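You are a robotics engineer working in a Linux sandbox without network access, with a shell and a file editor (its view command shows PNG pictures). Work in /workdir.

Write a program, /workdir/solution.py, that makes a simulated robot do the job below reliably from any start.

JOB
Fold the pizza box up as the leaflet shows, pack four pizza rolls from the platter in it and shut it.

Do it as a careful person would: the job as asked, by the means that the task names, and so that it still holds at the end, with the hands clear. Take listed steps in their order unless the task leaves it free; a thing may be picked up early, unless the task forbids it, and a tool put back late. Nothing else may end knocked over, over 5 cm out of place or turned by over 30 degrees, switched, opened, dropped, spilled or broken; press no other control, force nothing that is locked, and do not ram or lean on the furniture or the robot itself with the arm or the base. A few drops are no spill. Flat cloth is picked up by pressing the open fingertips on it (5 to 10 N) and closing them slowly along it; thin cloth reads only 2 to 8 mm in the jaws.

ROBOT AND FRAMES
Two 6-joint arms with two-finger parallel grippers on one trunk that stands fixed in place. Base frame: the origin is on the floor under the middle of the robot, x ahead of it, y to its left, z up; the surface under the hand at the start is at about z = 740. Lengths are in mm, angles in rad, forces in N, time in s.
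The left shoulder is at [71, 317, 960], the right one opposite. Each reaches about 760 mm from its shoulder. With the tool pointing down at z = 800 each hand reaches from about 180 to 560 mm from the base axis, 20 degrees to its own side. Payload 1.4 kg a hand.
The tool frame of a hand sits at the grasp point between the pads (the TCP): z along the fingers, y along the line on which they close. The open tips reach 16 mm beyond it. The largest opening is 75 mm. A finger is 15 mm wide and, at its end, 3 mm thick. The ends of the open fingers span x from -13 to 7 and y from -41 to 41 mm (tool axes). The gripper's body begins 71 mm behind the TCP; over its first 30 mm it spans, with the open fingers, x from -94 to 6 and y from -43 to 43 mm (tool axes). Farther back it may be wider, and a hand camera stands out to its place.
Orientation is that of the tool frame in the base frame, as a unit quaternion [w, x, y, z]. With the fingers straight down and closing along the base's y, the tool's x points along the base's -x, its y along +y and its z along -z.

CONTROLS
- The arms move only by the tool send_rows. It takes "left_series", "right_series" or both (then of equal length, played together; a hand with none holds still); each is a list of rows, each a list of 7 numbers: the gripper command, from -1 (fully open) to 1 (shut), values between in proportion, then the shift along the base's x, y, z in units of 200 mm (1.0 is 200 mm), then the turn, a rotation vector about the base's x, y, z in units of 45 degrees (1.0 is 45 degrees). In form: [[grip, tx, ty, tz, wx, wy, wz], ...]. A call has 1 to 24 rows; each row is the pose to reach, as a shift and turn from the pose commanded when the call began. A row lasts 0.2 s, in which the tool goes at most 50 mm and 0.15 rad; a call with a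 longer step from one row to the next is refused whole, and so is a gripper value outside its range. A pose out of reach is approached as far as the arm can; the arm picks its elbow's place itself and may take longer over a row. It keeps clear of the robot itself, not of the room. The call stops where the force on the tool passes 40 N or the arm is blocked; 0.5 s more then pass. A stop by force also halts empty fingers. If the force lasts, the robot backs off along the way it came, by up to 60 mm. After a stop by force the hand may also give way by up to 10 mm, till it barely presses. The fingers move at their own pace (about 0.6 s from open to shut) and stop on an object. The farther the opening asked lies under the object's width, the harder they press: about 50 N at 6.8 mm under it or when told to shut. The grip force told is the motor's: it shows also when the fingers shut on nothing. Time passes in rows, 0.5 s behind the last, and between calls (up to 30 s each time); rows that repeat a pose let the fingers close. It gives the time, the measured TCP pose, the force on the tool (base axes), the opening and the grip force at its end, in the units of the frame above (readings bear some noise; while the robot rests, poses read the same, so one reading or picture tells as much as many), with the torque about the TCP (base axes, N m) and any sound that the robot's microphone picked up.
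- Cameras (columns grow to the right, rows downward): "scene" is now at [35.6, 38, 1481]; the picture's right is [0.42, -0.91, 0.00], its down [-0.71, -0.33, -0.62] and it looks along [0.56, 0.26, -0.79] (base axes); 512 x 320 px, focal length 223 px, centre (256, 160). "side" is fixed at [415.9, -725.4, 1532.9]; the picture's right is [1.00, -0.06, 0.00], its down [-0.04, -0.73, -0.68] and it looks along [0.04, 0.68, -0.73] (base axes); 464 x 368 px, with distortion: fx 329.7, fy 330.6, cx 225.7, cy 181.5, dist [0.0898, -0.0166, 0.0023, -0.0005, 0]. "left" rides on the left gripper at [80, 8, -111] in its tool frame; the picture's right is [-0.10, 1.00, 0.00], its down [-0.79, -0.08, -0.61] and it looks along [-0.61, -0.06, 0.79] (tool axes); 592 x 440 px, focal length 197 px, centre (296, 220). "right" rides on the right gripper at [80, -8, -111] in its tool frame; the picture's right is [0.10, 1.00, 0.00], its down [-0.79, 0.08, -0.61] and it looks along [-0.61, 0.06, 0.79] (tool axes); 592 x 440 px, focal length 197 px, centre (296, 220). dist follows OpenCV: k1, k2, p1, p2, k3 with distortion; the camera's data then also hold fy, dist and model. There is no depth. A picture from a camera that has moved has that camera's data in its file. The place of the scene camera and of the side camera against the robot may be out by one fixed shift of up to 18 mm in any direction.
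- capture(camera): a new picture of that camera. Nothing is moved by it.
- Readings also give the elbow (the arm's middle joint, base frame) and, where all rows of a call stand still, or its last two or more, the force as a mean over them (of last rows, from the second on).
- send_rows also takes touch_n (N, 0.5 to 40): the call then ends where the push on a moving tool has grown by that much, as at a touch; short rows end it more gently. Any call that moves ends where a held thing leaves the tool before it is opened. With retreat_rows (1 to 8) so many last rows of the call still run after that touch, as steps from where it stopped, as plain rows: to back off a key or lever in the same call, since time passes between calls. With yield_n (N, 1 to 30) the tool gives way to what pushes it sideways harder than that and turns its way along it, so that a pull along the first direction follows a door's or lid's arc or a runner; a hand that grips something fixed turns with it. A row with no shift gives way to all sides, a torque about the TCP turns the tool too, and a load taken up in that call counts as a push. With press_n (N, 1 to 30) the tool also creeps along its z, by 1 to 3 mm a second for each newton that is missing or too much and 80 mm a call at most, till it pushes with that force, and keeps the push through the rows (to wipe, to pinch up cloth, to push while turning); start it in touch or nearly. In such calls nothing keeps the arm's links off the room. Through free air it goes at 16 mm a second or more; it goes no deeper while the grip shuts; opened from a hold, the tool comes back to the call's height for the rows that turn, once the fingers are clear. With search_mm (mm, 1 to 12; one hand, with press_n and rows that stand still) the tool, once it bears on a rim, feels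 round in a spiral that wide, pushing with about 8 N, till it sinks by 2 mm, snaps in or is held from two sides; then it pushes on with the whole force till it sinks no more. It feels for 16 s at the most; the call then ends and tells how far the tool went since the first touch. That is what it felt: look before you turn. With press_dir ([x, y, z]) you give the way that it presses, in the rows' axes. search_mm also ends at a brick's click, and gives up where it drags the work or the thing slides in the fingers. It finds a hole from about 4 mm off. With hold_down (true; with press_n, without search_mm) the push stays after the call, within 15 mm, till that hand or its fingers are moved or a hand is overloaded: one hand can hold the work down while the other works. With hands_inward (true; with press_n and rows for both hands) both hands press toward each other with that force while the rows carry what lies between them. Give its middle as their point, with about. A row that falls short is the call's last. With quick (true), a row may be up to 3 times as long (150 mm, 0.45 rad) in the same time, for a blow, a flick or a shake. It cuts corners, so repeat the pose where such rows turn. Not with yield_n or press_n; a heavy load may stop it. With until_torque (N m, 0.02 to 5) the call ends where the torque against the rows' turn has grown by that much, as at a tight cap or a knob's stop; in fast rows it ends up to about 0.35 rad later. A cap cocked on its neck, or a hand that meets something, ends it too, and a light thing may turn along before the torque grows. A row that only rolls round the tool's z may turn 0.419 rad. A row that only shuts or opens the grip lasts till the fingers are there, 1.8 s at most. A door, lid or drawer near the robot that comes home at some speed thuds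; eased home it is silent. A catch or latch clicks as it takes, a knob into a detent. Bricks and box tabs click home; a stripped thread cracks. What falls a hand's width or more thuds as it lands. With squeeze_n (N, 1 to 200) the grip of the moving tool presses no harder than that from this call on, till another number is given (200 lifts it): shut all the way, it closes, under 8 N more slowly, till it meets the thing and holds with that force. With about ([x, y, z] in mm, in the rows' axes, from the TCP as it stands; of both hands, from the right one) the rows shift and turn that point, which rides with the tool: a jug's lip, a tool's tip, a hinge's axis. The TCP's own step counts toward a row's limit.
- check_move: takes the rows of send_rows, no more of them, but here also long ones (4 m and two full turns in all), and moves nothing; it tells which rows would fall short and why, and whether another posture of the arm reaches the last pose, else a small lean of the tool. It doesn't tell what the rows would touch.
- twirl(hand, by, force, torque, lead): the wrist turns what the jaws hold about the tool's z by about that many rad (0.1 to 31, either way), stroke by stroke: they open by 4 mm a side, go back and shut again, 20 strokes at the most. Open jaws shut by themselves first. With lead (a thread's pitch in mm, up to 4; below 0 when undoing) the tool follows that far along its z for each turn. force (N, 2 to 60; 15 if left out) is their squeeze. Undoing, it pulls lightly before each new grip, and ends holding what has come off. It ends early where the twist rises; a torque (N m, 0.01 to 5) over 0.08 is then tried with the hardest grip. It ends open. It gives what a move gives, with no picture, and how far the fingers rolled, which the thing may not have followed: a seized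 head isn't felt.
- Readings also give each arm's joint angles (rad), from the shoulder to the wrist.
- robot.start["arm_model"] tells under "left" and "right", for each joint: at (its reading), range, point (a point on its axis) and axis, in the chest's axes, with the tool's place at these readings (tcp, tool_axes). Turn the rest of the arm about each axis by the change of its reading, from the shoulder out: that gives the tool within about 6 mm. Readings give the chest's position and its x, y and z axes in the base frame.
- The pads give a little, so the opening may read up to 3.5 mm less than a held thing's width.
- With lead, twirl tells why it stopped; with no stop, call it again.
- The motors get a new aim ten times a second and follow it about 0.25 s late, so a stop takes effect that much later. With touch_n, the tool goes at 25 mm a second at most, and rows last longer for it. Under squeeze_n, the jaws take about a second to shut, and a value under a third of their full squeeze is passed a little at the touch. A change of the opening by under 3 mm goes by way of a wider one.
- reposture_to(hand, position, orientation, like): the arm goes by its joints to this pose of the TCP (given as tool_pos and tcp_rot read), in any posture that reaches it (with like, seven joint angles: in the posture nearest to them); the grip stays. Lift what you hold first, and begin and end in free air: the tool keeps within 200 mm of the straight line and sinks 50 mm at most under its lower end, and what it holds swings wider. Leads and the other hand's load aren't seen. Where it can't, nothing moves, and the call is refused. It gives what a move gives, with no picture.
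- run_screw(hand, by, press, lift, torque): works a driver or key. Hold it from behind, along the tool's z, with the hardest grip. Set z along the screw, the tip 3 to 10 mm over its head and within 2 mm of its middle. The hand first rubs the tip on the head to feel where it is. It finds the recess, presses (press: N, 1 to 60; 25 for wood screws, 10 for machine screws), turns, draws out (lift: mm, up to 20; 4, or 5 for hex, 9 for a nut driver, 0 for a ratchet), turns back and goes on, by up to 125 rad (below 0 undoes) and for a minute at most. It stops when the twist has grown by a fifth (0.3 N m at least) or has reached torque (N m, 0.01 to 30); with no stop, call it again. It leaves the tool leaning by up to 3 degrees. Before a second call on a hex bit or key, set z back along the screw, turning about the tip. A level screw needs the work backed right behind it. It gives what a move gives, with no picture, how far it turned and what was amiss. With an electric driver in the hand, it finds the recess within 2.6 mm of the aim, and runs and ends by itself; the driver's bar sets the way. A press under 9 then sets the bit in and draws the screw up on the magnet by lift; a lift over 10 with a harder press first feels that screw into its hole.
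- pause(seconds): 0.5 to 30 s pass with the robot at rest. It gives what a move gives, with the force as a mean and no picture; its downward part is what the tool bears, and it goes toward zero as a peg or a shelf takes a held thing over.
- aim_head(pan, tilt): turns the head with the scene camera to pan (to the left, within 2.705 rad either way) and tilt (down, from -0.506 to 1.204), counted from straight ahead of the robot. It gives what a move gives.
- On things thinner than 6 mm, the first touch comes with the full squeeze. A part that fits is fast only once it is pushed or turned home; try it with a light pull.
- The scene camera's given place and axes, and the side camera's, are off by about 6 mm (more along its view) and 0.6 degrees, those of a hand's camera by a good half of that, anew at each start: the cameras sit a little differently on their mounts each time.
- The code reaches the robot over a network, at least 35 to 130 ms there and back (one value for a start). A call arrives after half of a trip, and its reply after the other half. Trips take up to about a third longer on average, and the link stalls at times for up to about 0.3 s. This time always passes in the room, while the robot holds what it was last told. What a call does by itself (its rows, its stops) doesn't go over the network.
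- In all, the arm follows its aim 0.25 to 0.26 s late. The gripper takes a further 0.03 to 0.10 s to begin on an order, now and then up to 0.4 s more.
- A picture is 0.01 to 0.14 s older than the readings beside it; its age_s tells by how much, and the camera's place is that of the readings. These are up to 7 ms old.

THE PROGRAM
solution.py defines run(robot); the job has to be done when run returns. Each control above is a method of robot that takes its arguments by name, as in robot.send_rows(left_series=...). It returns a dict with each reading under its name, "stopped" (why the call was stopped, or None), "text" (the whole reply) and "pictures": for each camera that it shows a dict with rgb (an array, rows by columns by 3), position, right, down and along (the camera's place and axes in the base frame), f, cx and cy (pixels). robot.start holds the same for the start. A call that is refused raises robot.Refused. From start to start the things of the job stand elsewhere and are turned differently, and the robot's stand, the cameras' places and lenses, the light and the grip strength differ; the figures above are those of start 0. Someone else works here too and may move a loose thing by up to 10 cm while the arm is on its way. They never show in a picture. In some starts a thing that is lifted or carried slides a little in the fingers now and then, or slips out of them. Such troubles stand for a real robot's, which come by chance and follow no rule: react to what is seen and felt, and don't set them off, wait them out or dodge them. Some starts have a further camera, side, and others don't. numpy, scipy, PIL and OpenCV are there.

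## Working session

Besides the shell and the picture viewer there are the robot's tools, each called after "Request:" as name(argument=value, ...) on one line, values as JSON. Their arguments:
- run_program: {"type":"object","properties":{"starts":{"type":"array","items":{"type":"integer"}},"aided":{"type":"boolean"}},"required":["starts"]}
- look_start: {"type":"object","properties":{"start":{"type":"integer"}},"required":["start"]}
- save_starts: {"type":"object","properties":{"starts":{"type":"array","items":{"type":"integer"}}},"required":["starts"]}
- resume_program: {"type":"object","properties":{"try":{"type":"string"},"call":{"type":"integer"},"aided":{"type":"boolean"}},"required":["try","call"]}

Start 0 reads:
t: 0.0
left_tool_pos: [217.7, 610.6, 952.2]
left_tcp_rot: [-0.001, -0.001, 1.0, 0.004]
left_force: [-0.3, 1.0, 0.3]
left_wrist_torque: [0.0, 0.04, -0.02]
left_finger_gap: 75.0
left_finger_force: 0.0
left_joint angles: [-0.991, 0.375, 0.0, 1.487, 1.272, 1.578, -0.99]
left_elbow: [124.0, 398.0, 1205.8]
right_tool_pos: [273.2, -8.4, 951.1]
right_tcp_rot: [0.003, -0.001, 1.0, 0.003]
right_force: [0.4, -0.7, 0.1]
right_wrist_torque: [0.01, -0.02, 0.0]
right_finger_gap: 75.0
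right_finger_force: 0.2
right_joint angles: [0.848, 0.45, 0.0, 1.384, 1.299, 1.569, 0.846]
right_elbow: [149.1, -198.9, 1198.1]
chest position: [-0.1, -0.0, 960.0]
chest axes: [[1.0, -0.0002, 0.0], [0.0002, 1.0, 0.0], [0.0, 0.0, 1.0]]
head pan, tilt: [0.436, 0.904]
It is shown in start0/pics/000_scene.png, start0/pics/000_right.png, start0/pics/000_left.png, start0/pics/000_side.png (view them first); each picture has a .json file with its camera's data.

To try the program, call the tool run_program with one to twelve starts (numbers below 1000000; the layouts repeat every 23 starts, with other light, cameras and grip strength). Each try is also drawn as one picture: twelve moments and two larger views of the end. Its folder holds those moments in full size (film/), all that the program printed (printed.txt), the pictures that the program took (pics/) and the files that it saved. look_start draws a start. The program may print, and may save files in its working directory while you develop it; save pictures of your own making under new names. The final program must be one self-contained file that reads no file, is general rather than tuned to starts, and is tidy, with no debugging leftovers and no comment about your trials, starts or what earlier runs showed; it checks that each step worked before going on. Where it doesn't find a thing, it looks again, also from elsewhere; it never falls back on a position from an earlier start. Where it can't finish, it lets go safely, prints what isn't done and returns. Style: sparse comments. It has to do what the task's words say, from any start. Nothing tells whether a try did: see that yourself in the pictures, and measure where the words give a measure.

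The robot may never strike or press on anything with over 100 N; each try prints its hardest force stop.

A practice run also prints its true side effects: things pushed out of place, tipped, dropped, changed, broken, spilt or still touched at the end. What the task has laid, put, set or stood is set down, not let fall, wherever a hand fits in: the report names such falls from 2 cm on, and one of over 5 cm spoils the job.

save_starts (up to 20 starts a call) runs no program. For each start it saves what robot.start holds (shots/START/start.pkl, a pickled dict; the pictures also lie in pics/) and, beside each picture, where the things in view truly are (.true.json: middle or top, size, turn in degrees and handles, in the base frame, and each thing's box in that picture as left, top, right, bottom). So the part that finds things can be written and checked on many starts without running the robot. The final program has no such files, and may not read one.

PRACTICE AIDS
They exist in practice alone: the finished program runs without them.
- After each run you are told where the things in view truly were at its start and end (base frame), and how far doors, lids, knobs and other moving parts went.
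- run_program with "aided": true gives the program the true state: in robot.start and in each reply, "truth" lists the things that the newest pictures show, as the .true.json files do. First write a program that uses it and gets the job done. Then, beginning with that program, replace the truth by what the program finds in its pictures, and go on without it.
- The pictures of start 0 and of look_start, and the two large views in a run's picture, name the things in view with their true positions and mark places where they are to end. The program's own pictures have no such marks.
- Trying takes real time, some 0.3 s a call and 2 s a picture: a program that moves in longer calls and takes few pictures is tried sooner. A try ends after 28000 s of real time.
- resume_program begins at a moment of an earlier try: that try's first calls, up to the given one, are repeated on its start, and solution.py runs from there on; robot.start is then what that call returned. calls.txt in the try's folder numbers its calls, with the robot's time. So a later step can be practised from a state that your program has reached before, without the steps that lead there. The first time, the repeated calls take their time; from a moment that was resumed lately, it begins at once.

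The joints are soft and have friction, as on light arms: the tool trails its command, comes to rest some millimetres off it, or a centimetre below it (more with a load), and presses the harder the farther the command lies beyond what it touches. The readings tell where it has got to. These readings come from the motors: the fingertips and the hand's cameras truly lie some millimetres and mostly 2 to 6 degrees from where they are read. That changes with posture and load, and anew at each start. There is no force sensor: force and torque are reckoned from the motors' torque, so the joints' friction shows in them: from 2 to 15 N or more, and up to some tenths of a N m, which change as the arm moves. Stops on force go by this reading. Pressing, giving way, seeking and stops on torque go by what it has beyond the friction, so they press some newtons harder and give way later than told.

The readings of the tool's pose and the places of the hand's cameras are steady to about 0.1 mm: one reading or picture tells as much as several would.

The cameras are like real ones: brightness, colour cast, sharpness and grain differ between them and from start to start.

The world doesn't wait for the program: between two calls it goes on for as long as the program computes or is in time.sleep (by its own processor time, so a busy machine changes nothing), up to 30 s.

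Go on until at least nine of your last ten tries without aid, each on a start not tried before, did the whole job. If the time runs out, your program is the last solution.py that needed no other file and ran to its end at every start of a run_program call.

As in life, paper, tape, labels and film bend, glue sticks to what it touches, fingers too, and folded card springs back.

```bash
cd /workdir; ls -laR . | head -50; cat start0/pics/*.json; nproc; free -g; python3 --version
```

```text
.:
total 16
drwxr-xr-x  4 agent agent 4096 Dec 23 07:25 .
drwxr-xr-x 22 root  root  4096 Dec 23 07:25 ..
drwxr-xr-x  2 agent agent 4096 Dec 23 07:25 pics
drwxr-xr-x  3 agent agent 4096 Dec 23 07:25 start0

./pics:
total 8
drwxr-xr-x 2 agent agent 4096 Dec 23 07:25 .
drwxr-xr-x 4 agent agent 4096 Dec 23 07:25 ..

./start0:
total 12
drwxr-xr-x 3 agent agent 4096 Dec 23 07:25 .
drwxr-xr-x 4 agent agent 4096 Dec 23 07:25 ..
drwxr-xr-x 2 agent agent 4096 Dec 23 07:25 pics

./start0/pics:
total 1300
drwxr-xr-x 2 agent agent   4096 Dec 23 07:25 .
drwxr-xr-x 3 agent agent   4096 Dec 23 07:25 ..
-rw-r--r-- 1 agent agent    197 Jan  1  1970 000_left.json
-rw-r--r-- 1 agent agent 355476 Jan  1  1970 000_left.png
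-rw-r--r-- 1 agent agent    193 Jan  1  1970 000_right.json
-rw-r--r-- 1 agent agent 379408 Jan  1  1970 000_right.png
-rw-r--r-- 1 agent agent    194 Jan  1  1970 000_scene.json
-rw-r--r-- 1 agent agent 287473 Jan  1  1970 000_scene.png
-rw-r--r-- 1 agent agent    276 Jan  1  1970 000_side.json
-rw-r--r-- 1 agent agent 277062 Jan  1  1970 000_side.png
{"position": [137.1, 617.6, 1062.9], "right": [0.0952, 0.9954, 0.0095], "down": [0.7874, -0.0813, 0.6112], "along": [0.6091, -0.0507, -0.7915], "f": 197.3, "cx": 296.0, "cy": 220.0, "age_s": 0.032}{"position": [191.8, -18.0, 1061.6], "right": [-0.0994, 0.995, 0.0059], "down": [0.7833, 0.0745, 0.6171], "along": [0.6136, 0.066, -0.7868], "f": 197.3, "cx": 296.0, "cy": 220.0, "age_s": 0.02}{"position": [35.6, 38.0, 1481.0], "right": [0.4224, -0.9064, 0.0], "down": [-0.7118, -0.3317, -0.6191], "along": [0.5612, 0.2615, -0.7853], "f": 222.9, "cx": 256.0, "cy": 160.0, "age_s": 0.039}{"position": [415.9, -725.4, 1532.9], "right": [0.9981, -0.0608, 0.0], "down": [-0.0443, -0.7275, -0.6847], "along": [0.0416, 0.6834, -0.7288], "f": 329.7, "cx": 225.7, "cy": 181.5, "fy": 330.6, "dist": [0.0898, -0.0166, 0.0023, -0.0005, 0], "model": "radial", "age_s": 0.045}2
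               total        used        free      shared  buff/cache   available
Mem:               3           0           3           0           0           3
Swap:              0           0           0
Python 3.13.15
```

View /workdir/start0/pics/000_scene.png

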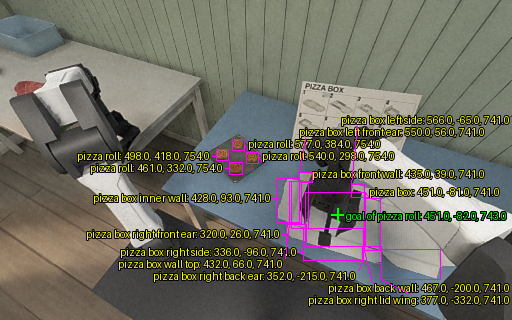

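View /workdir/start0/pics/000_right.png

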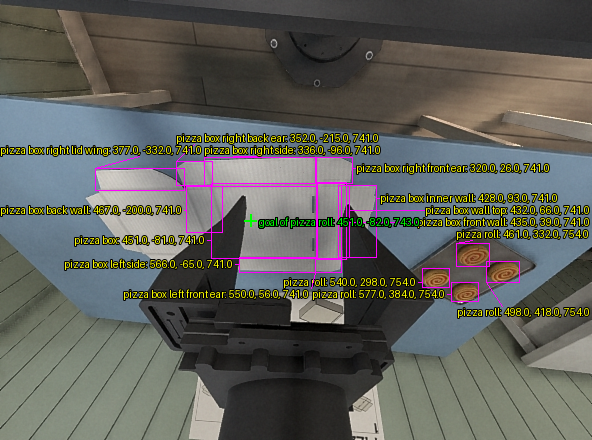

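View /workdir/start0/pics/000_left.png

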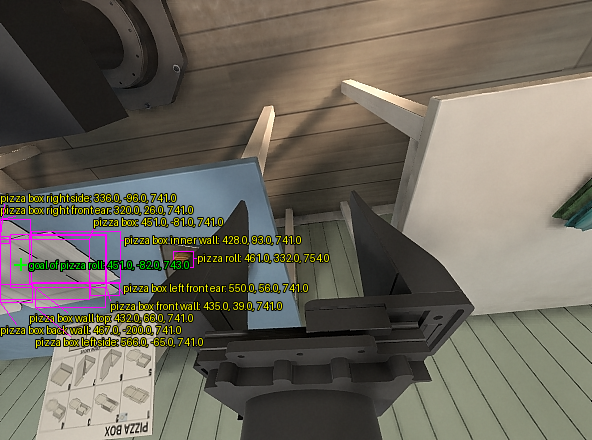

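View /workdir/start0/pics/000_side.png

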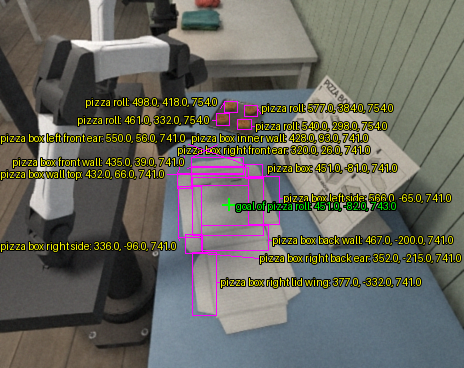

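Request:
save_starts(starts=[0,1,2,3,4,5,6,7,8,9,10,11])

```text
shots/0: start.pkl, pics/000_scene.true.json, pics/000_right.true.json, pics/000_left.true.json, pics/000_side.true.json
shots/1: start.pkl, pics/000_scene.true.json, pics/000_right.true.json, pics/000_left.true.json, pics/000_side.true.json
shots/2: start.pkl, pics/000_scene.true.json, pics/000_right.true.json, pics/000_left.true.json, pics/000_side.true.json
shots/3: start.pkl, pics/000_scene.true.json, pics/000_right.true.json, pics/000_left.true.json, pics/000_side.true.json
shots/4: start.pkl, pics/000_scene.true.json, pics/000_right.true.json, pics/000_left.true.json, pics/000_side.true.json
shots/5: start.pkl, pics/000_scene.true.json, pics/000_right.true.json, pics/000_left.true.json, pics/000_side.true.json
shots/6: start.pkl, pics/000_scene.true.json, pics/000_right.true.json, pics/000_left.true.json, pics/000_side.true.json
shots/7: start.pkl, pics/000_scene.true.json, pics/000_right.true.json, pics/000_left.true.json, pics/000_side.true.json
shots/8: start.pkl, pics/000_scene.true.json, pics/000_right.true.json, pics/000_left.true.json, pics/000_side.true.json
shots/9: start.pkl, pics/000_scene.true.json, pics/000_right.true.json, pics/000_left.true.json, pics/000_side.true.json
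shots/10: start.pkl, pics/000_scene.true.json, pics/000_right.true.json, pics/000_left.true.json, pics/000_side.true.json
shots/11: start.pkl, pics/000_scene.true.json, pics/000_right.true.json, pics/000_left.true.json, pics/000_side.true.json
```

```bash
cd /workdir; ls -R shots/0; for f in shots/0/pics/*.true.json; do echo $f; cat $f; echo; done; python3 -c "
import pickle
d=pickle.load(open('shots/0/start.pkl','rb'))
for k,v in d.items():
    if k=='pictures':
        for c,p in v.items(): print(c,{a:(b if a!='rgb' else b.shape) for a,b in p.items()})
    else: print(k,repr(v))
"
```

```text
shots/0:
pics
start.pkl

shots/0/pics:
000_left.json
000_left.png
000_left.true.json
000_right.json
000_right.png
000_right.true.json
000_scene.json
000_scene.png
000_scene.true.json
000_side.json
000_side.png
000_side.true.json
shots/0/pics/000_left.true.json
{"time_s": 0.0, "things": [{"name": "pizza box", "centre": [451.0, -81.0, 741.0], "size": [183.0, 193.0, 3.0], "yaw": -172.0, "tilt": 0, "foot_top_z": [740.0, 743.0], "box": [0, 239, 89, 299]}, {"name": "pizza roll", "centre": [540.0, 298.0, 754.0], "size": [52.0, 51.0, 20.0], "yaw": 57.0, "tilt": 0, "foot_top_z": [744.0, 763.0]}, {"name": "pizza box inside", "top": [451.0, -82.0, 743.0], "size": [156.0, 156.0], "yaw": -172.0}, {"name": "pizza roll", "centre": [577.0, 384.0, 754.0], "size": [52.0, 51.0, 20.0], "yaw": -143.0, "tilt": 0, "foot_top_z": [744.0, 763.0]}, {"name": "pizza roll", "centre": [461.0, 332.0, 754.0], "size": [52.0, 51.0, 20.0], "yaw": -23.0, "tilt": 0, "foot_top_z": [744.0, 763.0], "box": [173, 251, 193, 267]}, {"name": "pizza roll", "centre": [498.0, 418.0, 754.0], "size": [52.0, 51.0, 20.0], "yaw": 137.0, "tilt": 0, "foot_top_z": [744.0, 763.0]}, {"name": "pizza box right front ear", "centre": [320.0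, 26.0, 741.0], "handles": [[322.0, 49.0, 741.0]], "moves": "turns", "axis": [0.99, 0.13, 0.0], "pivot": [324.0, -3.0, 741.0], "now": -0.0, "shut_open": [90.0, 0.0], "box": [0, 219, 30, 239]}, {"name": "pizza box right side", "centre": [336.0, -96.0, 741.0], "moves": "turns", "axis": [-0.13, 0.99, 0.0], "pivot": [360.0, -93.0, 741.0], "now": 0.0, "shut_open": [90.0, 0.0], "box": [0, 236, 9, 243]}, {"name": "pizza box front wall", "centre": [435.0, 39.0, 741.0], "moves": "turns", "axis": [0.99, 0.13, 0.0], "pivot": [438.0, 15.0, 741.0], "now": -0.0, "shut_open": [90.0, 0.0], "box": [10, 234, 106, 287]}, {"name": "pizza box wall top", "centre": [432.0, 66.0, 741.0], "moves": "turns", "axis": [0.99, 0.13, 0.0], "pivot": [432.0, 63.0, 741.0], "now": -0.0, "shut_open": [90.0, 0.0], "box": [29, 235, 105, 283]}, {"name": "pizza box inner wall", "centre": [428.0, 93.0, 741.0], "handles": [[426.0, 108.0, 741.0]], "moves": "turns", "axis": [0.99, 0.13, 0.0], "pivot": [431.0, 69.0, 741.0], "now": 0.0, "shut_open": [90.0, 0.0], "box": [31, 231, 120, 282]}, {"name": "pizza box right back ear", "centre": [352.0, -215.0, 741.0], "handles": [[359.0, -235.0, 741.0]], "moves": "turns", "axis": [-0.99, -0.13, 0.0], "pivot": [348.0, -188.0, 741.0], "now": 0.0, "shut_open": [90.0, 0.0]}, {"name": "pizza box back wall", "centre": [467.0, -200.0, 741.0], "moves": "turns", "axis": [-0.99, -0.13, 0.0], "pivot": [464.0, -176.0, 741.0], "now": -0.0, "shut_open": [90.0, 0.0], "box": [0, 284, 32, 302]}, {"name": "pizza box left front ear", "centre": [550.0, 56.0, 741.0], "handles": [[537.0, 77.0, 741.0]], "moves": "turns", "axis": [0.99, 0.13, 0.0], "pivot": [554.0, 27.0, 741.0], "now": -0.0, "shut_open": [90.0, 0.0], "box": [90, 283, 119, 295]}, {"name": "pizza box left side", "centre": [566.0, -65.0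, 741.0], "moves": "turns", "axis": [0.13, -0.99, 0.0], "pivot": [542.0, -69.0, 741.0], "now": 0.0, "shut_open": [90.0, 0.0], "box": [35, 287, 105, 307]}, {"name": "pizza box right lid wing", "centre": [377.0, -332.0, 741.0], "handles": [[366.0, -344.0, 741.0]], "moves": "turns", "axis": [-0.13, 0.99, 0.0], "pivot": [396.0, -326.0, 741.0], "now": 0.0, "shut_open": [90.0, 0.0]}]}
shots/0/pics/000_right.true.json
{"time_s": 0.0, "things": [{"name": "pizza box", "centre": [451.0, -81.0, 741.0], "size": [183.0, 193.0, 3.0], "yaw": -172.0, "tilt": 0, "foot_top_z": [740.0, 743.0], "box": [211, 183, 317, 258]}, {"name": "pizza roll", "centre": [540.0, 298.0, 754.0], "size": [52.0, 51.0, 20.0], "yaw": 57.0, "tilt": 0, "foot_top_z": [744.0, 763.0], "box": [422, 268, 449, 287]}, {"name": "pizza box inside", "top": [451.0, -82.0, 743.0], "size": [156.0, 156.0], "yaw": -172.0}, {"name": "pizza roll", "centre": [577.0, 384.0, 754.0], "size": [52.0, 51.0, 20.0], "yaw": -143.0, "tilt": 0, "foot_top_z": [744.0, 763.0], "box": [451, 282, 478, 301]}, {"name": "pizza roll", "centre": [461.0, 332.0, 754.0], "size": [52.0, 51.0, 20.0], "yaw": -23.0, "tilt": 0, "foot_top_z": [744.0, 763.0], "box": [456, 243, 489, 266]}, {"name": "pizza roll", "centre": [498.0, 418.0, 754.0], "size": [52.0, 51.0, 20.0], "yaw": 137.0, "tilt": 0, "foot_top_z": [744.0, 763.0], "box": [486, 261, 519, 282]}, {"name": "pizza box right front ear", "centre": [320.0, 26.0, 741.0], "handles": [[322.0, 49.0, 741.0]], "moves": "turns", "axis": [0.99, 0.13, 0.0], "pivot": [324.0, -3.0, 741.0], "now": -0.0, "shut_open": [90.0, 0.0], "box": [315, 157, 352, 183]}, {"name": "pizza box right side", "centre": [336.0, -96.0, 741.0], "moves": "turns", "axis": [-0.13, 0.99, 0.0], "pivot": [360.0, -93.0, 741.0], "now": 0.0, "shut_open":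 [90.0, 0.0], "box": [204, 157, 316, 186]}, {"name": "pizza box front wall", "centre": [435.0, 39.0, 741.0], "moves": "turns", "axis": [0.99, 0.13, 0.0], "pivot": [438.0, 15.0, 741.0], "now": -0.0, "shut_open": [90.0, 0.0], "box": [316, 182, 346, 259]}, {"name": "pizza box wall top", "centre": [432.0, 66.0, 741.0], "moves": "turns", "axis": [0.99, 0.13, 0.0], "pivot": [432.0, 63.0, 741.0], "now": -0.0, "shut_open": [90.0, 0.0], "box": [338, 185, 349, 257]}, {"name": "pizza box inner wall", "centre": [428.0, 93.0, 741.0], "handles": [[426.0, 108.0, 741.0]], "moves": "turns", "axis": [0.99, 0.13, 0.0], "pivot": [431.0, 69.0, 741.0], "now": 0.0, "shut_open": [90.0, 0.0], "box": [341, 185, 376, 257]}, {"name": "pizza box right back ear", "centre": [352.0, -215.0, 741.0], "handles": [[359.0, -235.0, 741.0]], "moves": "turns", "axis": [-0.99, -0.13, 0.0], "pivot": [348.0, -188.0, 741.0], "now": 0.0, "shut_open": [90.0, 0.0], "box": [176, 161, 212, 185]}, {"name": "pizza box back wall", "centre": [467.0, -200.0, 741.0], "moves": "turns", "axis": [-0.99, -0.13, 0.0], "pivot": [464.0, -176.0, 741.0], "now": -0.0, "shut_open": [90.0, 0.0], "box": [186, 186, 222, 232]}, {"name": "pizza box left front ear", "centre": [550.0, 56.0, 741.0], "handles": [[537.0, 77.0, 741.0]], "moves": "turns", "axis": [0.99, 0.13, 0.0], "pivot": [554.0, 27.0, 741.0], "now": -0.0, "shut_open": [90.0, 0.0], "box": [315, 258, 341, 272]}, {"name": "pizza box left side", "centre": [566.0, -65.0, 741.0], "moves": "turns", "axis": [0.13, -0.99, 0.0], "pivot": [542.0, -69.0, 741.0], "now": 0.0, "shut_open": [90.0, 0.0], "box": [239, 257, 315, 272]}, {"name": "pizza box right lid wing", "centre": [377.0, -332.0, 741.0], "handles": [[366.0, -344.0, 741.0]], "moves": "turns", "axis": [-0.13, 0.99, 0.0], "pivot":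 [396.0, -326.0, 741.0], "now": 0.0, "shut_open": [90.0, 0.0], "box": [95, 168, 184, 190]}]}
shots/0/pics/000_scene.true.json
{"time_s": 0.0, "things": [{"name": "pizza box", "centre": [451.0, -81.0, 741.0], "size": [183.0, 193.0, 3.0], "yaw": -172.0, "tilt": 0, "foot_top_z": [740.0, 743.0], "box": [305, 192, 365, 246]}, {"name": "pizza roll", "centre": [540.0, 298.0, 754.0], "size": [52.0, 51.0, 20.0], "yaw": 57.0, "tilt": 0, "foot_top_z": [744.0, 763.0], "box": [246, 152, 258, 163]}, {"name": "pizza box inside", "top": [451.0, -82.0, 743.0], "size": [156.0, 156.0], "yaw": -172.0}, {"name": "pizza roll", "centre": [577.0, 384.0, 754.0], "size": [52.0, 51.0, 20.0], "yaw": -143.0, "tilt": 0, "foot_top_z": [744.0, 763.0], "box": [232, 139, 244, 150]}, {"name": "pizza roll", "centre": [461.0, 332.0, 754.0], "size": [52.0, 51.0, 20.0], "yaw": -23.0, "tilt": 0, "foot_top_z": [744.0, 763.0], "box": [229, 162, 242, 174]}, {"name": "pizza roll", "centre": [498.0, 418.0, 754.0], "size": [52.0, 51.0, 20.0], "yaw": 137.0, "tilt": 0, "foot_top_z": [744.0, 763.0], "box": [216, 149, 228, 160]}, {"name": "pizza box right front ear", "centre": [320.0, 26.0, 741.0], "handles": [[322.0, 49.0, 741.0]], "moves": "turns", "axis": [0.99, 0.13, 0.0], "pivot": [324.0, -3.0, 741.0], "now": -0.0, "shut_open": [90.0, 0.0], "box": [286, 224, 306, 241]}, {"name": "pizza box right side", "centre": [336.0, -96.0, 741.0], "moves": "turns", "axis": [-0.13, 0.99, 0.0], "pivot": [360.0, -93.0, 741.0], "now": 0.0, "shut_open": [90.0, 0.0], "box": [303, 228, 363, 260]}, {"name": "pizza box front wall", "centre": [435.0, 39.0, 741.0], "moves": "turns", "axis": [0.99, 0.13, 0.0], "pivot": [438.0, 15.0, 741.0], "now": -0.0, "shut_open": [90.0, 0.0], "box": [291, 181, 308, 228]}, {"name": "pizza box wall top",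 "centre": [432.0, 66.0, 741.0], "moves": "turns", "axis": [0.99, 0.13, 0.0], "pivot": [432.0, 63.0, 741.0], "now": -0.0, "shut_open": [90.0, 0.0], "box": [289, 181, 301, 223]}, {"name": "pizza box inner wall", "centre": [428.0, 93.0, 741.0], "handles": [[426.0, 108.0, 741.0]], "moves": "turns", "axis": [0.99, 0.13, 0.0], "pivot": [431.0, 69.0, 741.0], "now": 0.0, "shut_open": [90.0, 0.0], "box": [277, 178, 299, 222]}, {"name": "pizza box right back ear", "centre": [352.0, -215.0, 741.0], "handles": [[359.0, -235.0, 741.0]], "moves": "turns", "axis": [-0.99, -0.13, 0.0], "pivot": [348.0, -188.0, 741.0], "now": 0.0, "shut_open": [90.0, 0.0], "box": [362, 246, 381, 263]}, {"name": "pizza box back wall", "centre": [467.0, -200.0, 741.0], "moves": "turns", "axis": [-0.99, -0.13, 0.0], "pivot": [464.0, -176.0, 741.0], "now": -0.0, "shut_open": [90.0, 0.0], "box": [364, 198, 380, 250]}, {"name": "pizza box left front ear", "centre": [550.0, 56.0, 741.0], "handles": [[537.0, 77.0, 741.0]], "moves": "turns", "axis": [0.99, 0.13, 0.0], "pivot": [554.0, 27.0, 741.0], "now": -0.0, "shut_open": [90.0, 0.0], "box": [299, 172, 312, 182]}, {"name": "pizza box left side", "centre": [566.0, -65.0, 741.0], "moves": "turns", "axis": [0.13, -0.99, 0.0], "pivot": [542.0, -69.0, 741.0], "now": 0.0, "shut_open": [90.0, 0.0], "box": [351, 184, 364, 197]}, {"name": "pizza box right lid wing", "centre": [377.0, -332.0, 741.0], "handles": [[366.0, -344.0, 741.0]], "moves": "turns", "axis": [-0.13, 0.99, 0.0], "pivot": [396.0, -326.0, 741.0], "now": 0.0, "shut_open": [90.0, 0.0], "box": [381, 249, 440, 279]}]}
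shots/0/pics/000_side.true.json
{"time_s": 0.0, "things": [{"name": "pizza box", "centre": [451.0, -81.0, 741.0], "size": [183.0, 193.0, 3.0], "yaw": -172.0, "tilt": 0, "foot_top_z": [740.0, 743.0], "box": [192, 177, 263, 235]}, {"name": "pizza roll", "centre": [540.0, 298.0, 754.0], "size": [52.0, 51.0, 20.0], "yaw": 57.0, "tilt": 0, "foot_top_z": [744.0, 763.0], "box": [237, 119, 251, 129]}, {"name": "pizza box inside", "top": [451.0, -82.0, 743.0], "size": [156.0, 156.0], "yaw": -172.0}, {"name": "pizza roll", "centre": [577.0, 384.0, 754.0], "size": [52.0, 51.0, 20.0], "yaw": -143.0, "tilt": 0, "foot_top_z": [744.0, 763.0], "box": [244, 105, 257, 116]}, {"name": "pizza roll", "centre": [461.0, 332.0, 754.0], "size": [52.0, 51.0, 20.0], "yaw": -23.0, "tilt": 0, "foot_top_z": [744.0, 763.0], "box": [216, 113, 229, 125]}, {"name": "pizza roll", "centre": [498.0, 418.0, 754.0], "size": [52.0, 51.0, 20.0], "yaw": 137.0, "tilt": 0, "foot_top_z": [744.0, 763.0], "box": [224, 101, 237, 112]}, {"name": "pizza box right front ear", "centre": [320.0, 26.0, 741.0], "handles": [[322.0, 49.0, 741.0]], "moves": "turns", "axis": [0.99, 0.13, 0.0], "pivot": [324.0, -3.0, 741.0], "now": -0.0, "shut_open": [90.0, 0.0], "box": [177, 173, 191, 188]}, {"name": "pizza box right side", "centre": [336.0, -96.0, 741.0], "moves": "turns", "axis": [-0.13, 0.99, 0.0], "pivot": [360.0, -93.0, 741.0], "now": 0.0, "shut_open": [90.0, 0.0], "box": [178, 186, 201, 237]}, {"name": "pizza box front wall", "centre": [435.0, 39.0, 741.0], "moves": "turns", "axis": [0.99, 0.13, 0.0], "pivot": [438.0, 15.0, 741.0], "now": -0.0, "shut_open": [90.0, 0.0], "box": [191, 167, 248, 185]}, {"name": "pizza box wall top", "centre": [432.0, 66.0, 741.0], "moves": "turns", "axis": [0.99, 0.13, 0.0], "pivot": [432.0,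 63.0, 741.0], "now": -0.0, "shut_open": [90.0, 0.0], "box": [191, 166, 243, 174]}, {"name": "pizza box inner wall", "centre": [428.0, 93.0, 741.0], "handles": [[426.0, 108.0, 741.0]], "moves": "turns", "axis": [0.99, 0.13, 0.0], "pivot": [431.0, 69.0, 741.0], "now": 0.0, "shut_open": [90.0, 0.0], "box": [191, 157, 243, 173]}, {"name": "pizza box right back ear", "centre": [352.0, -215.0, 741.0], "handles": [[359.0, -235.0, 741.0]], "moves": "turns", "axis": [-0.99, -0.13, 0.0], "pivot": [348.0, -188.0, 741.0], "now": 0.0, "shut_open": [90.0, 0.0], "box": [185, 234, 202, 253]}, {"name": "pizza box back wall", "centre": [467.0, -200.0, 741.0], "moves": "turns", "axis": [-0.99, -0.13, 0.0], "pivot": [464.0, -176.0, 741.0], "now": -0.0, "shut_open": [90.0, 0.0], "box": [201, 225, 268, 250]}, {"name": "pizza box left front ear", "centre": [550.0, 56.0, 741.0], "handles": [[537.0, 77.0, 741.0]], "moves": "turns", "axis": [0.99, 0.13, 0.0], "pivot": [554.0, 27.0, 741.0], "now": -0.0, "shut_open": [90.0, 0.0], "box": [245, 164, 262, 178]}, {"name": "pizza box left side", "centre": [566.0, -65.0, 741.0], "moves": "turns", "axis": [0.13, -0.99, 0.0], "pivot": [542.0, -69.0, 741.0], "now": 0.0, "shut_open": [90.0, 0.0], "box": [248, 176, 279, 224]}, {"name": "pizza box right lid wing", "centre": [377.0, -332.0, 741.0], "handles": [[366.0, -344.0, 741.0]], "moves": "turns", "axis": [-0.13, 0.99, 0.0], "pivot": [396.0, -326.0, 741.0], "now": 0.0, "shut_open": [90.0, 0.0], "box": [192, 252, 216, 315]}]}
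stopped None
text 't: 0.0\nleft_tool_pos: [217.7, 610.6, 952.2]\nleft_tcp_rot: [-0.001, -0.001, 1.0, 0.004]\nleft_force: [-0.3, 1.0, 0.3]\nleft_wrist_torque: [0.0, 0.04, -0.02]\nleft_finger_gap: 75.0\nleft_finger_force: 0.0\nleft_joint angles: [-0.991, 0.375, 0.0, 1.487, 1.272, 1.578, -0.99]\nleft_elbow: [124.0, 398.0, 1205.8]\nright_tool_pos: [273.2, -8.4, 951.1]\nright_tcp_rot: [0.003, -0.001, 1.0, 0.003]\nright_force: [0.4, -0.7, 0.1]\nright_wrist_torque: [0.01, -0.02, 0.0]\nright_finger_gap: 75.0\nright_finger_force: 0.2\nright_joint angles: [0.848, 0.45, 0.0, 1.384, 1.299, 1.569, 0.846]\nright_elbow: [149.1, -198.9, 1198.1]\nchest position: [-0.1, -0.0, 960.0]\nchest axes: [[1.0, -0.0002, 0.0], [0.0002, 1.0, 0.0], [0.0, 0.0, 1.0]]\nhead pan, tilt: [0.436, 0.904]'
t 0.0
left_tool_pos [217.7, 610.6, 952.2]
left_tcp_rot [-0.001, -0.001, 1.0, 0.004]
left_force [-0.3, 1.0, 0.3]
left_wrist_torque [0.0, 0.04, -0.02]
left_finger_gap 75.0
left_finger_force 0.0
left_joint angles [-0.991, 0.375, 0.0, 1.487, 1.272, 1.578, -0.99]
left_elbow [124.0, 398.0, 1205.8]
right_tool_pos [273.2, -8.4, 951.1]
right_tcp_rot [0.003, -0.001, 1.0, 0.003]
right_force [0.4, -0.7, 0.1]
right_wrist_torque [0.01, -0.02, 0.0]
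right_finger_gap 75.0
right_finger_force 0.2
right_joint angles [0.848, 0.45, 0.0, 1.384, 1.299, 1.569, 0.846]
right_elbow [149.1, -198.9, 1198.1]
chest position [-0.1, -0.0, 960.0]
chest axes [[1.0, -0.0002, 0.0], [0.0002, 1.0, 0.0], [0.0, 0.0, 1.0]]
head pan, tilt [0.436, 0.904]
scene {'position': array([  35.6,   38. , 1481. ]), 'right': array([ 0.4224, -0.9064,  0.    ]), 'down': array([-0.7118, -0.3317, -0.6191]), 'along': array([ 0.5612,  0.2615, -0.7853]), 'f': 222.9, 'cx': 256.0, 'cy': 160.0, 'age_s': 0.039, 'rgb': (320, 512, 3)}
right {'position': array([ 191.8,  -18. , 1061.6]), 'right': array([-0.0994,  0.995 ,  0.0059]), 'down': array([0.7833, 0.0745, 0.6171]), 'along': array([ 0.6136,  0.066 , -0.7868]), 'f': 197.3, 'cx': 296.0, 'cy': 220.0, 'age_s': 0.02, 'rgb': (440, 592, 3)}
left {'position': array([ 137.1,  617.6, 1062.9]), 'right': array([0.0952, 0.9954, 0.0095]), 'down': array([ 0.7874, -0.0813,  0.6112]), 'along': array([ 0.6091, -0.0507, -0.7915]), 'f': 197.3, 'cx': 296.0, 'cy': 220.0, 'age_s': 0.032, 'rgb': (440, 592, 3)}
side {'position': array([ 415.9, -725.4, 1532.9]), 'right': array([ 0.9981, -0.0608,  0.    ]), 'down': array([-0.0443, -0.7275, -0.6847]), 'along': array([ 0.0416,  0.6834, -0.7288]), 'f': 329.7, 'cx': 225.7, 'cy': 181.5, 'fy': 330.6, 'dist': array([ 0.0898, -0.0166,  0.0023, -0.0005,  0.    ]), 'model': 'radial', 'age_s': 0.045, 'rgb': (368, 464, 3)}
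arm_model {'left': {'at': [-0.99205, 0.37577, 0.0, 1.48685, 1.27165, 1.57708, -0.98943], 'range': [[-2.58309, 3.01942], [-1.53589, 2.05949], [0.0, 0.0], [0.03491, 3.05433], [-1.53589, 1.53589], [0.03491, 3.10669], [-2.05949, 2.05949]], 'point': [[60.0, 300.0, -40.9], [71.0, 316.7, 0.0], [71.0, 316.7, 0.0], [124.0, 397.9, 245.6], [261.7, 608.7, 232.5], [283.6, 642.3, 158.8], [262.0, 609.5, 123.2]], 'axis': [[0.0, 0.0, -1.0], [-0.8372, 0.547, 0.0], [0.0, 0.0, 0.0], [-0.8372, 0.547, 0.0], [-0.8372, 0.547, 0.0], [0.547, 0.8371, 0.0073], [0.0013, -0.0095, 1.0]], 'slides': [False, False, False, False, False, False, False], 'tcp': [217.8, 610.7, -7.7], 'tool_axes': [[-1.0, -0.0027, 0.0012], [-0.0026, 1.0, 0.0095], [-0.0013, 0.0095, -1.0]]}, 'right': {'at': [0.84806, 0.45082, 0.0, 1.3837, 1.29905, 1.56975, 0.84596], 'range': [[-2.58309, 3.01942], [-1.53589, 2.05949], [0.0, 0.0], [0.03491, 3.05433], [-1.53589, 1.53589], [0.03491, 3.10669], [-2.05949, 2.05949]], 'point': [[60.0, -300.0, -40.9], [73.2, -285.0, 0.0], [73.2, -285.0, 0.0], [149.3, -198.7, 237.6], [316.1, -9.6, 231.7], [342.6, 20.5, 158.0], [316.6, -8.9, 122.4]], 'axis': [[0.0, 0.0, 1.0], [-0.75, 0.6614, 0.0], [0.0, 0.0, 0.0], [-0.75, 0.6614, 0.0], [-0.75, 0.6614, 0.0], [-0.6614, -0.75, -0.0081], [0.0046, 0.0067, -1.0]], 'slides': [False, False, False, False, False, False, False], 'tcp': [273.3, -8.1, -8.8], 'tool_axes': [[-1.0, -0.002, -0.0046], [-0.0021, 1.0, 0.0067], [0.0046, 0.0067, -1.0]]}}
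```

Request:
save_starts(starts=[12,13,14,15,16,17,18,19,20,21,22])

```text
shots/12: start.pkl, pics/000_scene.true.json, pics/000_right.true.json, pics/000_left.true.json, pics/000_side.true.json
shots/13: start.pkl, pics/000_scene.true.json, pics/000_right.true.json, pics/000_left.true.json, pics/000_side.true.json
shots/14: start.pkl, pics/000_scene.true.json, pics/000_right.true.json, pics/000_left.true.json, pics/000_side.true.json
shots/15: start.pkl, pics/000_scene.true.json, pics/000_right.true.json, pics/000_left.true.json, pics/000_side.true.json
shots/16: start.pkl, pics/000_scene.true.json, pics/000_right.true.json, pics/000_left.true.json, pics/000_side.true.json
shots/17: start.pkl, pics/000_scene.true.json, pics/000_right.true.json, pics/000_left.true.json, pics/000_side.true.json
shots/18: start.pkl, pics/000_scene.true.json, pics/000_right.true.json, pics/000_left.true.json, pics/000_side.true.json
shots/19: start.pkl, pics/000_scene.true.json, pics/000_right.true.json, pics/000_left.true.json, pics/000_side.true.json
shots/20: start.pkl, pics/000_scene.true.json, pics/000_right.true.json, pics/000_left.true.json, pics/000_side.true.json
shots/21: start.pkl, pics/000_scene.true.json, pics/000_right.true.json, pics/000_left.true.json, pics/000_side.true.json
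shots/22: start.pkl, pics/000_scene.true.json, pics/000_right.true.json, pics/000_left.true.json, pics/000_side.true.json
```

```bash
cd /workdir; mkdir -p tmp; cat > tmp/a.py <<'E'
import pickle, json, numpy as np, cv2, glob
ims=[]
for s in range(23):
    d=pickle.load(open(f'shots/{s}/start.pkl','rb'))
    th={}
    rolls=set()
    for f in glob.glob(f'shots/{s}/pics/*.true.json'):
        for t in json.load(open(f))['things']:
            th[t['name']]=t
            if t['name']=='pizza roll': rolls.add(tuple(t['centre']))
    b=th['pizza box']
    print(s,b['centre'],b['size'],b['yaw'],th['pizza box inside']['size'],sorted(rolls),th['pizza roll']['size'],list(d['pictures']),d['left_tool_pos'],d['right_tool_pos'],d['head pan, tilt'],set(th)-{'pizza box','pizza roll'} if s==0 else len(th))
    ims.append(d['pictures']['scene']['rgb'][...,::-1])
ims.append(ims[0]*0)
for k in range(2):
    cv2.imwrite(f'tmp/sc{k}.png',np.vstack([np.hstack(ims[k*12+i*3:k*12+i*3+3]) for i in range(4)]))
d=pickle.load(open(f'shots/0/start.pkl','rb'))
cv2.imwrite('tmp/l0.png',cv2.resize(d['pictures']['left']['rgb'][330:440,30:170,::-1][::-1,::-1],None,fx=8,fy=8,interpolation=cv2.INTER_CUBIC))
E
python3 tmp/a.py
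```

```text
0 [451.0, -81.0, 741.0] [183.0, 193.0, 3.0] -172.0 [156.0, 156.0] [(461.0, 332.0, 754.0), (498.0, 418.0, 754.0), (540.0, 298.0, 754.0), (577.0, 384.0, 754.0)] [52.0, 51.0, 20.0] ['scene', 'right', 'left', 'side'] [217.7, 610.6, 952.2] [273.2, -8.4, 951.1] [0.436, 0.904] {'pizza box inside', 'pizza box left side', 'pizza box right front ear', 'pizza box right side', 'pizza box wall top', 'pizza box right lid wing', 'pizza box back wall', 'pizza box inner wall', 'pizza box right back ear', 'pizza box left front ear', 'pizza box front wall'}
1 [354.0, -84.0, 741.0] [183.0, 193.0, 3.0] -179.0 [156.0, 156.0] [(319.0, 268.0, 754.0), (331.0, 175.0, 754.0), (405.0, 278.0, 754.0), (416.0, 185.0, 754.0)] [52.0, 51.0, 20.0] ['scene', 'right', 'left', 'side'] [321.0, 230.3, 987.0] [272.8, -19.0, 951.8] [0.325, 1.063] 13
2 [414.0, -140.0, 741.0] [183.0, 193.0, 3.0] -169.0 [156.0, 156.0] [(436.0, 171.0, 754.0), (468.0, 259.0, 754.0), (516.0, 142.0, 754.0), (549.0, 230.0, 754.0)] [52.0, 51.0, 20.0] ['scene', 'right', 'left', 'side'] [274.8, 187.8, 1020.4] [268.3, -51.9, 951.9] [-0.113, 1.004] 13
3 [484.0, -270.0, 741.0] [183.0, 193.0, 3.0] 137.0 [156.0, 156.0] [(503.0, 178.0, 754.0), (541.0, 255.0, 754.0), (588.0, 136.0, 754.0), (625.0, 213.0, 754.0)] [52.0, 51.0, 20.0] ['scene', 'right', 'left', 'side'] [308.9, 542.3, 953.2] [363.1, -159.9, 952.0] [-0.272, 1.094] 13
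4 [438.0, -247.0, 741.0] [183.0, 193.0, 3.0] 149.0 [156.0, 156.0] [(436.0, 162.0, 754.0), (470.0, 83.0, 754.0), (523.0, 199.0, 754.0), (557.0, 120.0, 754.0)] [52.0, 51.0, 20.0] ['scene', 'right', 'left', 'side'] [271.0, 452.7, 989.8] [285.6, -173.7, 1011.5] [-0.138, 1.049] 13
5 [442.0, -213.0, 741.0] [183.0, 193.0, 3.0] 136.0 [156.0, 156.0] [(410.0, 160.0, 754.0), (435.0, 242.0, 754.0), (500.0, 132.0, 754.0), (525.0, 214.0, 754.0)] [52.0, 51.0, 20.0] ['scene', 'right', 'left', 'side'] [337.6, 203.0, 952.6] [263.8, -68.7, 1007.9] [-0.141, 1.045] 13
6 [448.0, -66.0, 741.0] [183.0, 193.0, 3.0] -161.0 [156.0, 156.0] [(520.0, 260.0, 754.0), (564.0, 176.0, 754.0), (596.0, 300.0, 754.0), (640.0, 217.0, 754.0)] [52.0, 51.0, 20.0] ['scene', 'right', 'left', 'side'] [312.3, 240.3, 1026.5] [262.7, -69.6, 988.7] [0.103, 1.009] 13
7 [534.0, -105.0, 741.0] [183.0, 193.0, 3.0] 173.0 [156.0, 156.0] [(468.0, 192.0, 754.0), (482.0, 276.0, 754.0), (561.0, 176.0, 754.0), (575.0, 261.0, 754.0)] [52.0, 51.0, 20.0] ['scene', 'right', 'left', 'side'] [340.1, 200.2, 952.5] [262.3, -71.7, 991.4] [0.017, 1.018] 13
8 [403.0, -276.0, 741.0] [183.0, 193.0, 3.0] -142.0 [156.0, 156.0] [(357.0, 193.0, 754.0), (398.0, 268.0, 754.0), (439.0, 147.0, 754.0), (481.0, 222.0, 754.0)] [52.0, 51.0, 20.0] ['scene', 'right', 'left', 'side'] [348.5, 188.3, 952.0] [349.3, -182.7, 951.1] [-0.225, 1.094] 13
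9 [496.0, -313.0, 741.0] [183.0, 193.0, 3.0] -171.0 [156.0, 156.0] [(435.0, 116.0, 754.0), (483.0, 187.0, 754.0), (513.0, 64.0, 754.0), (561.0, 135.0, 754.0)] [52.0, 51.0, 20.0] ['scene', 'right', 'left', 'side'] [336.8, 513.2, 952.5] [341.9, -196.1, 952.1] [-0.038, 1.03] 13
10 [496.0, -164.0, 741.0] [183.0, 193.0, 3.0] -171.0 [156.0, 156.0] [(470.0, 157.0, 754.0), (504.0, 244.0, 754.0), (550.0, 125.0, 754.0), (584.0, 213.0, 754.0)] [52.0, 51.0, 20.0] ['scene', 'right', 'left', 'side'] [251.7, 477.0, 974.3] [317.0, -103.4, 981.6] [-0.176, 0.845] 13
11 [427.0, -237.0, 741.0] [183.0, 193.0, 3.0] -169.0 [156.0, 156.0] [(406.0, 203.0, 754.0), (446.0, 126.0, 754.0), (489.0, 246.0, 754.0), (529.0, 170.0, 754.0)] [52.0, 51.0, 20.0] ['scene', 'right', 'left', 'side'] [245.0, 482.5, 1006.6] [325.4, -73.7, 951.8] [-0.152, 0.862] 13
12 [390.0, -195.0, 741.0] [183.0, 193.0, 3.0] -178.0 [156.0, 156.0] [(379.0, 193.0, 754.0), (441.0, 264.0, 754.0), (444.0, 136.0, 754.0), (506.0, 207.0, 754.0)] [52.0, 51.0, 20.0] ['scene', 'right', 'left', 'side'] [284.2, 174.7, 1022.4] [264.9, -66.1, 981.1] [0.031, 1.087] 13
13 [450.0, -240.0, 741.0] [183.0, 193.0, 3.0] 159.0 [156.0, 156.0] [(552.0, 173.0, 754.0), (606.0, 106.0, 754.0), (626.0, 232.0, 754.0), (680.0, 165.0, 754.0)] [52.0, 51.0, 20.0] ['scene', 'right', 'left', 'side'] [294.7, 157.5, 1003.7] [311.8, -118.2, 951.3] [-0.073, 0.991] 13
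14 [479.0, -61.0, 741.0] [183.0, 193.0, 3.0] 171.0 [156.0, 156.0] [(419.0, 268.0, 754.0), (426.0, 354.0, 754.0), (513.0, 261.0, 754.0), (519.0, 347.0, 754.0)] [52.0, 51.0, 20.0] ['scene', 'right', 'left', 'side'] [322.2, 371.1, 951.5] [272.6, -8.0, 950.7] [0.291, 1.03] 13
15 [359.0, -200.0, 741.0] [183.0, 193.0, 3.0] -159.0 [156.0, 156.0] [(385.0, 237.0, 754.0), (415.0, 156.0, 754.0), (473.0, 269.0, 754.0), (503.0, 188.0, 754.0)] [52.0, 51.0, 20.0] ['scene', 'right', 'left', 'side'] [305.9, 545.1, 952.8] [324.1, -82.3, 952.5] [-0.068, 1.201] 13
16 [450.0, -257.0, 741.0] [183.0, 193.0, 3.0] -169.0 [156.0, 156.0] [(366.0, 204.0, 754.0), (383.0, 119.0, 754.0), (458.0, 222.0, 754.0), (475.0, 138.0, 754.0)] [52.0, 51.0, 20.0] ['scene', 'right', 'left', 'side'] [310.4, 124.1, 976.7] [306.9, -130.0, 951.5] [-0.124, 1.049] 13
17 [504.0, -207.0, 741.0] [183.0, 193.0, 3.0] 154.0 [156.0, 156.0] [(427.0, 147.0, 754.0), (489.0, 207.0, 754.0), (493.0, 79.0, 754.0), (555.0, 140.0, 754.0)] [52.0, 51.0, 20.0] ['scene', 'right', 'left', 'side'] [356.5, 169.1, 952.2] [292.8, -161.6, 1006.2] [-0.307, 0.833] 13
18 [503.0, -91.0, 741.0] [183.0, 193.0, 3.0] 166.0 [156.0, 156.0] [(498.0, 263.0, 754.0), (556.0, 337.0, 754.0), (566.0, 210.0, 754.0), (624.0, 284.0, 754.0)] [52.0, 51.0, 20.0] ['scene', 'right', 'left', 'side'] [221.8, 502.1, 957.0] [322.4, -84.8, 951.3] [-0.171, 1.016] 13
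19 [418.0, -198.0, 741.0] [183.0, 193.0, 3.0] -147.0 [156.0, 156.0] [(400.0, 132.0, 754.0), (453.0, 211.0, 754.0), (472.0, 85.0, 754.0), (524.0, 163.0, 754.0)] [52.0, 51.0, 20.0] ['scene', 'right', 'left', 'side'] [307.0, 128.5, 997.4] [311.2, -115.0, 975.2] [-0.216, 1.063] 13
20 [447.0, -263.0, 741.0] [183.0, 193.0, 3.0] -165.0 [156.0, 156.0] [(413.0, 152.0, 754.0), (465.0, 74.0, 754.0), (485.0, 200.0, 754.0), (537.0, 122.0, 754.0)] [52.0, 51.0, 20.0] ['scene', 'right', 'left', 'side'] [275.1, 449.2, 950.2] [252.7, -100.9, 1010.2] [-0.278, 1.126] 12
21 [479.0, -295.0, 741.0] [183.0, 193.0, 3.0] -174.0 [156.0, 156.0] [(539.0, 158.0, 754.0), (593.0, 225.0, 754.0), (611.0, 99.0, 754.0), (666.0, 165.0, 754.0)] [52.0, 51.0, 20.0] ['scene', 'right', 'left', 'side'] [341.0, 507.3, 951.9] [362.3, -158.8, 951.1] [-0.042, 1.014] 13
22 [445.0, -63.0, 741.0] [183.0, 193.0, 3.0] 179.0 [156.0, 156.0] [(466.0, 355.0, 754.0), (505.0, 269.0, 754.0), (544.0, 390.0, 754.0), (583.0, 305.0, 754.0)] [52.0, 51.0, 20.0] ['scene', 'right', 'left', 'side'] [372.7, 313.1, 951.0] [271.9, -28.8, 952.4] [0.288, 1.014] 13
```

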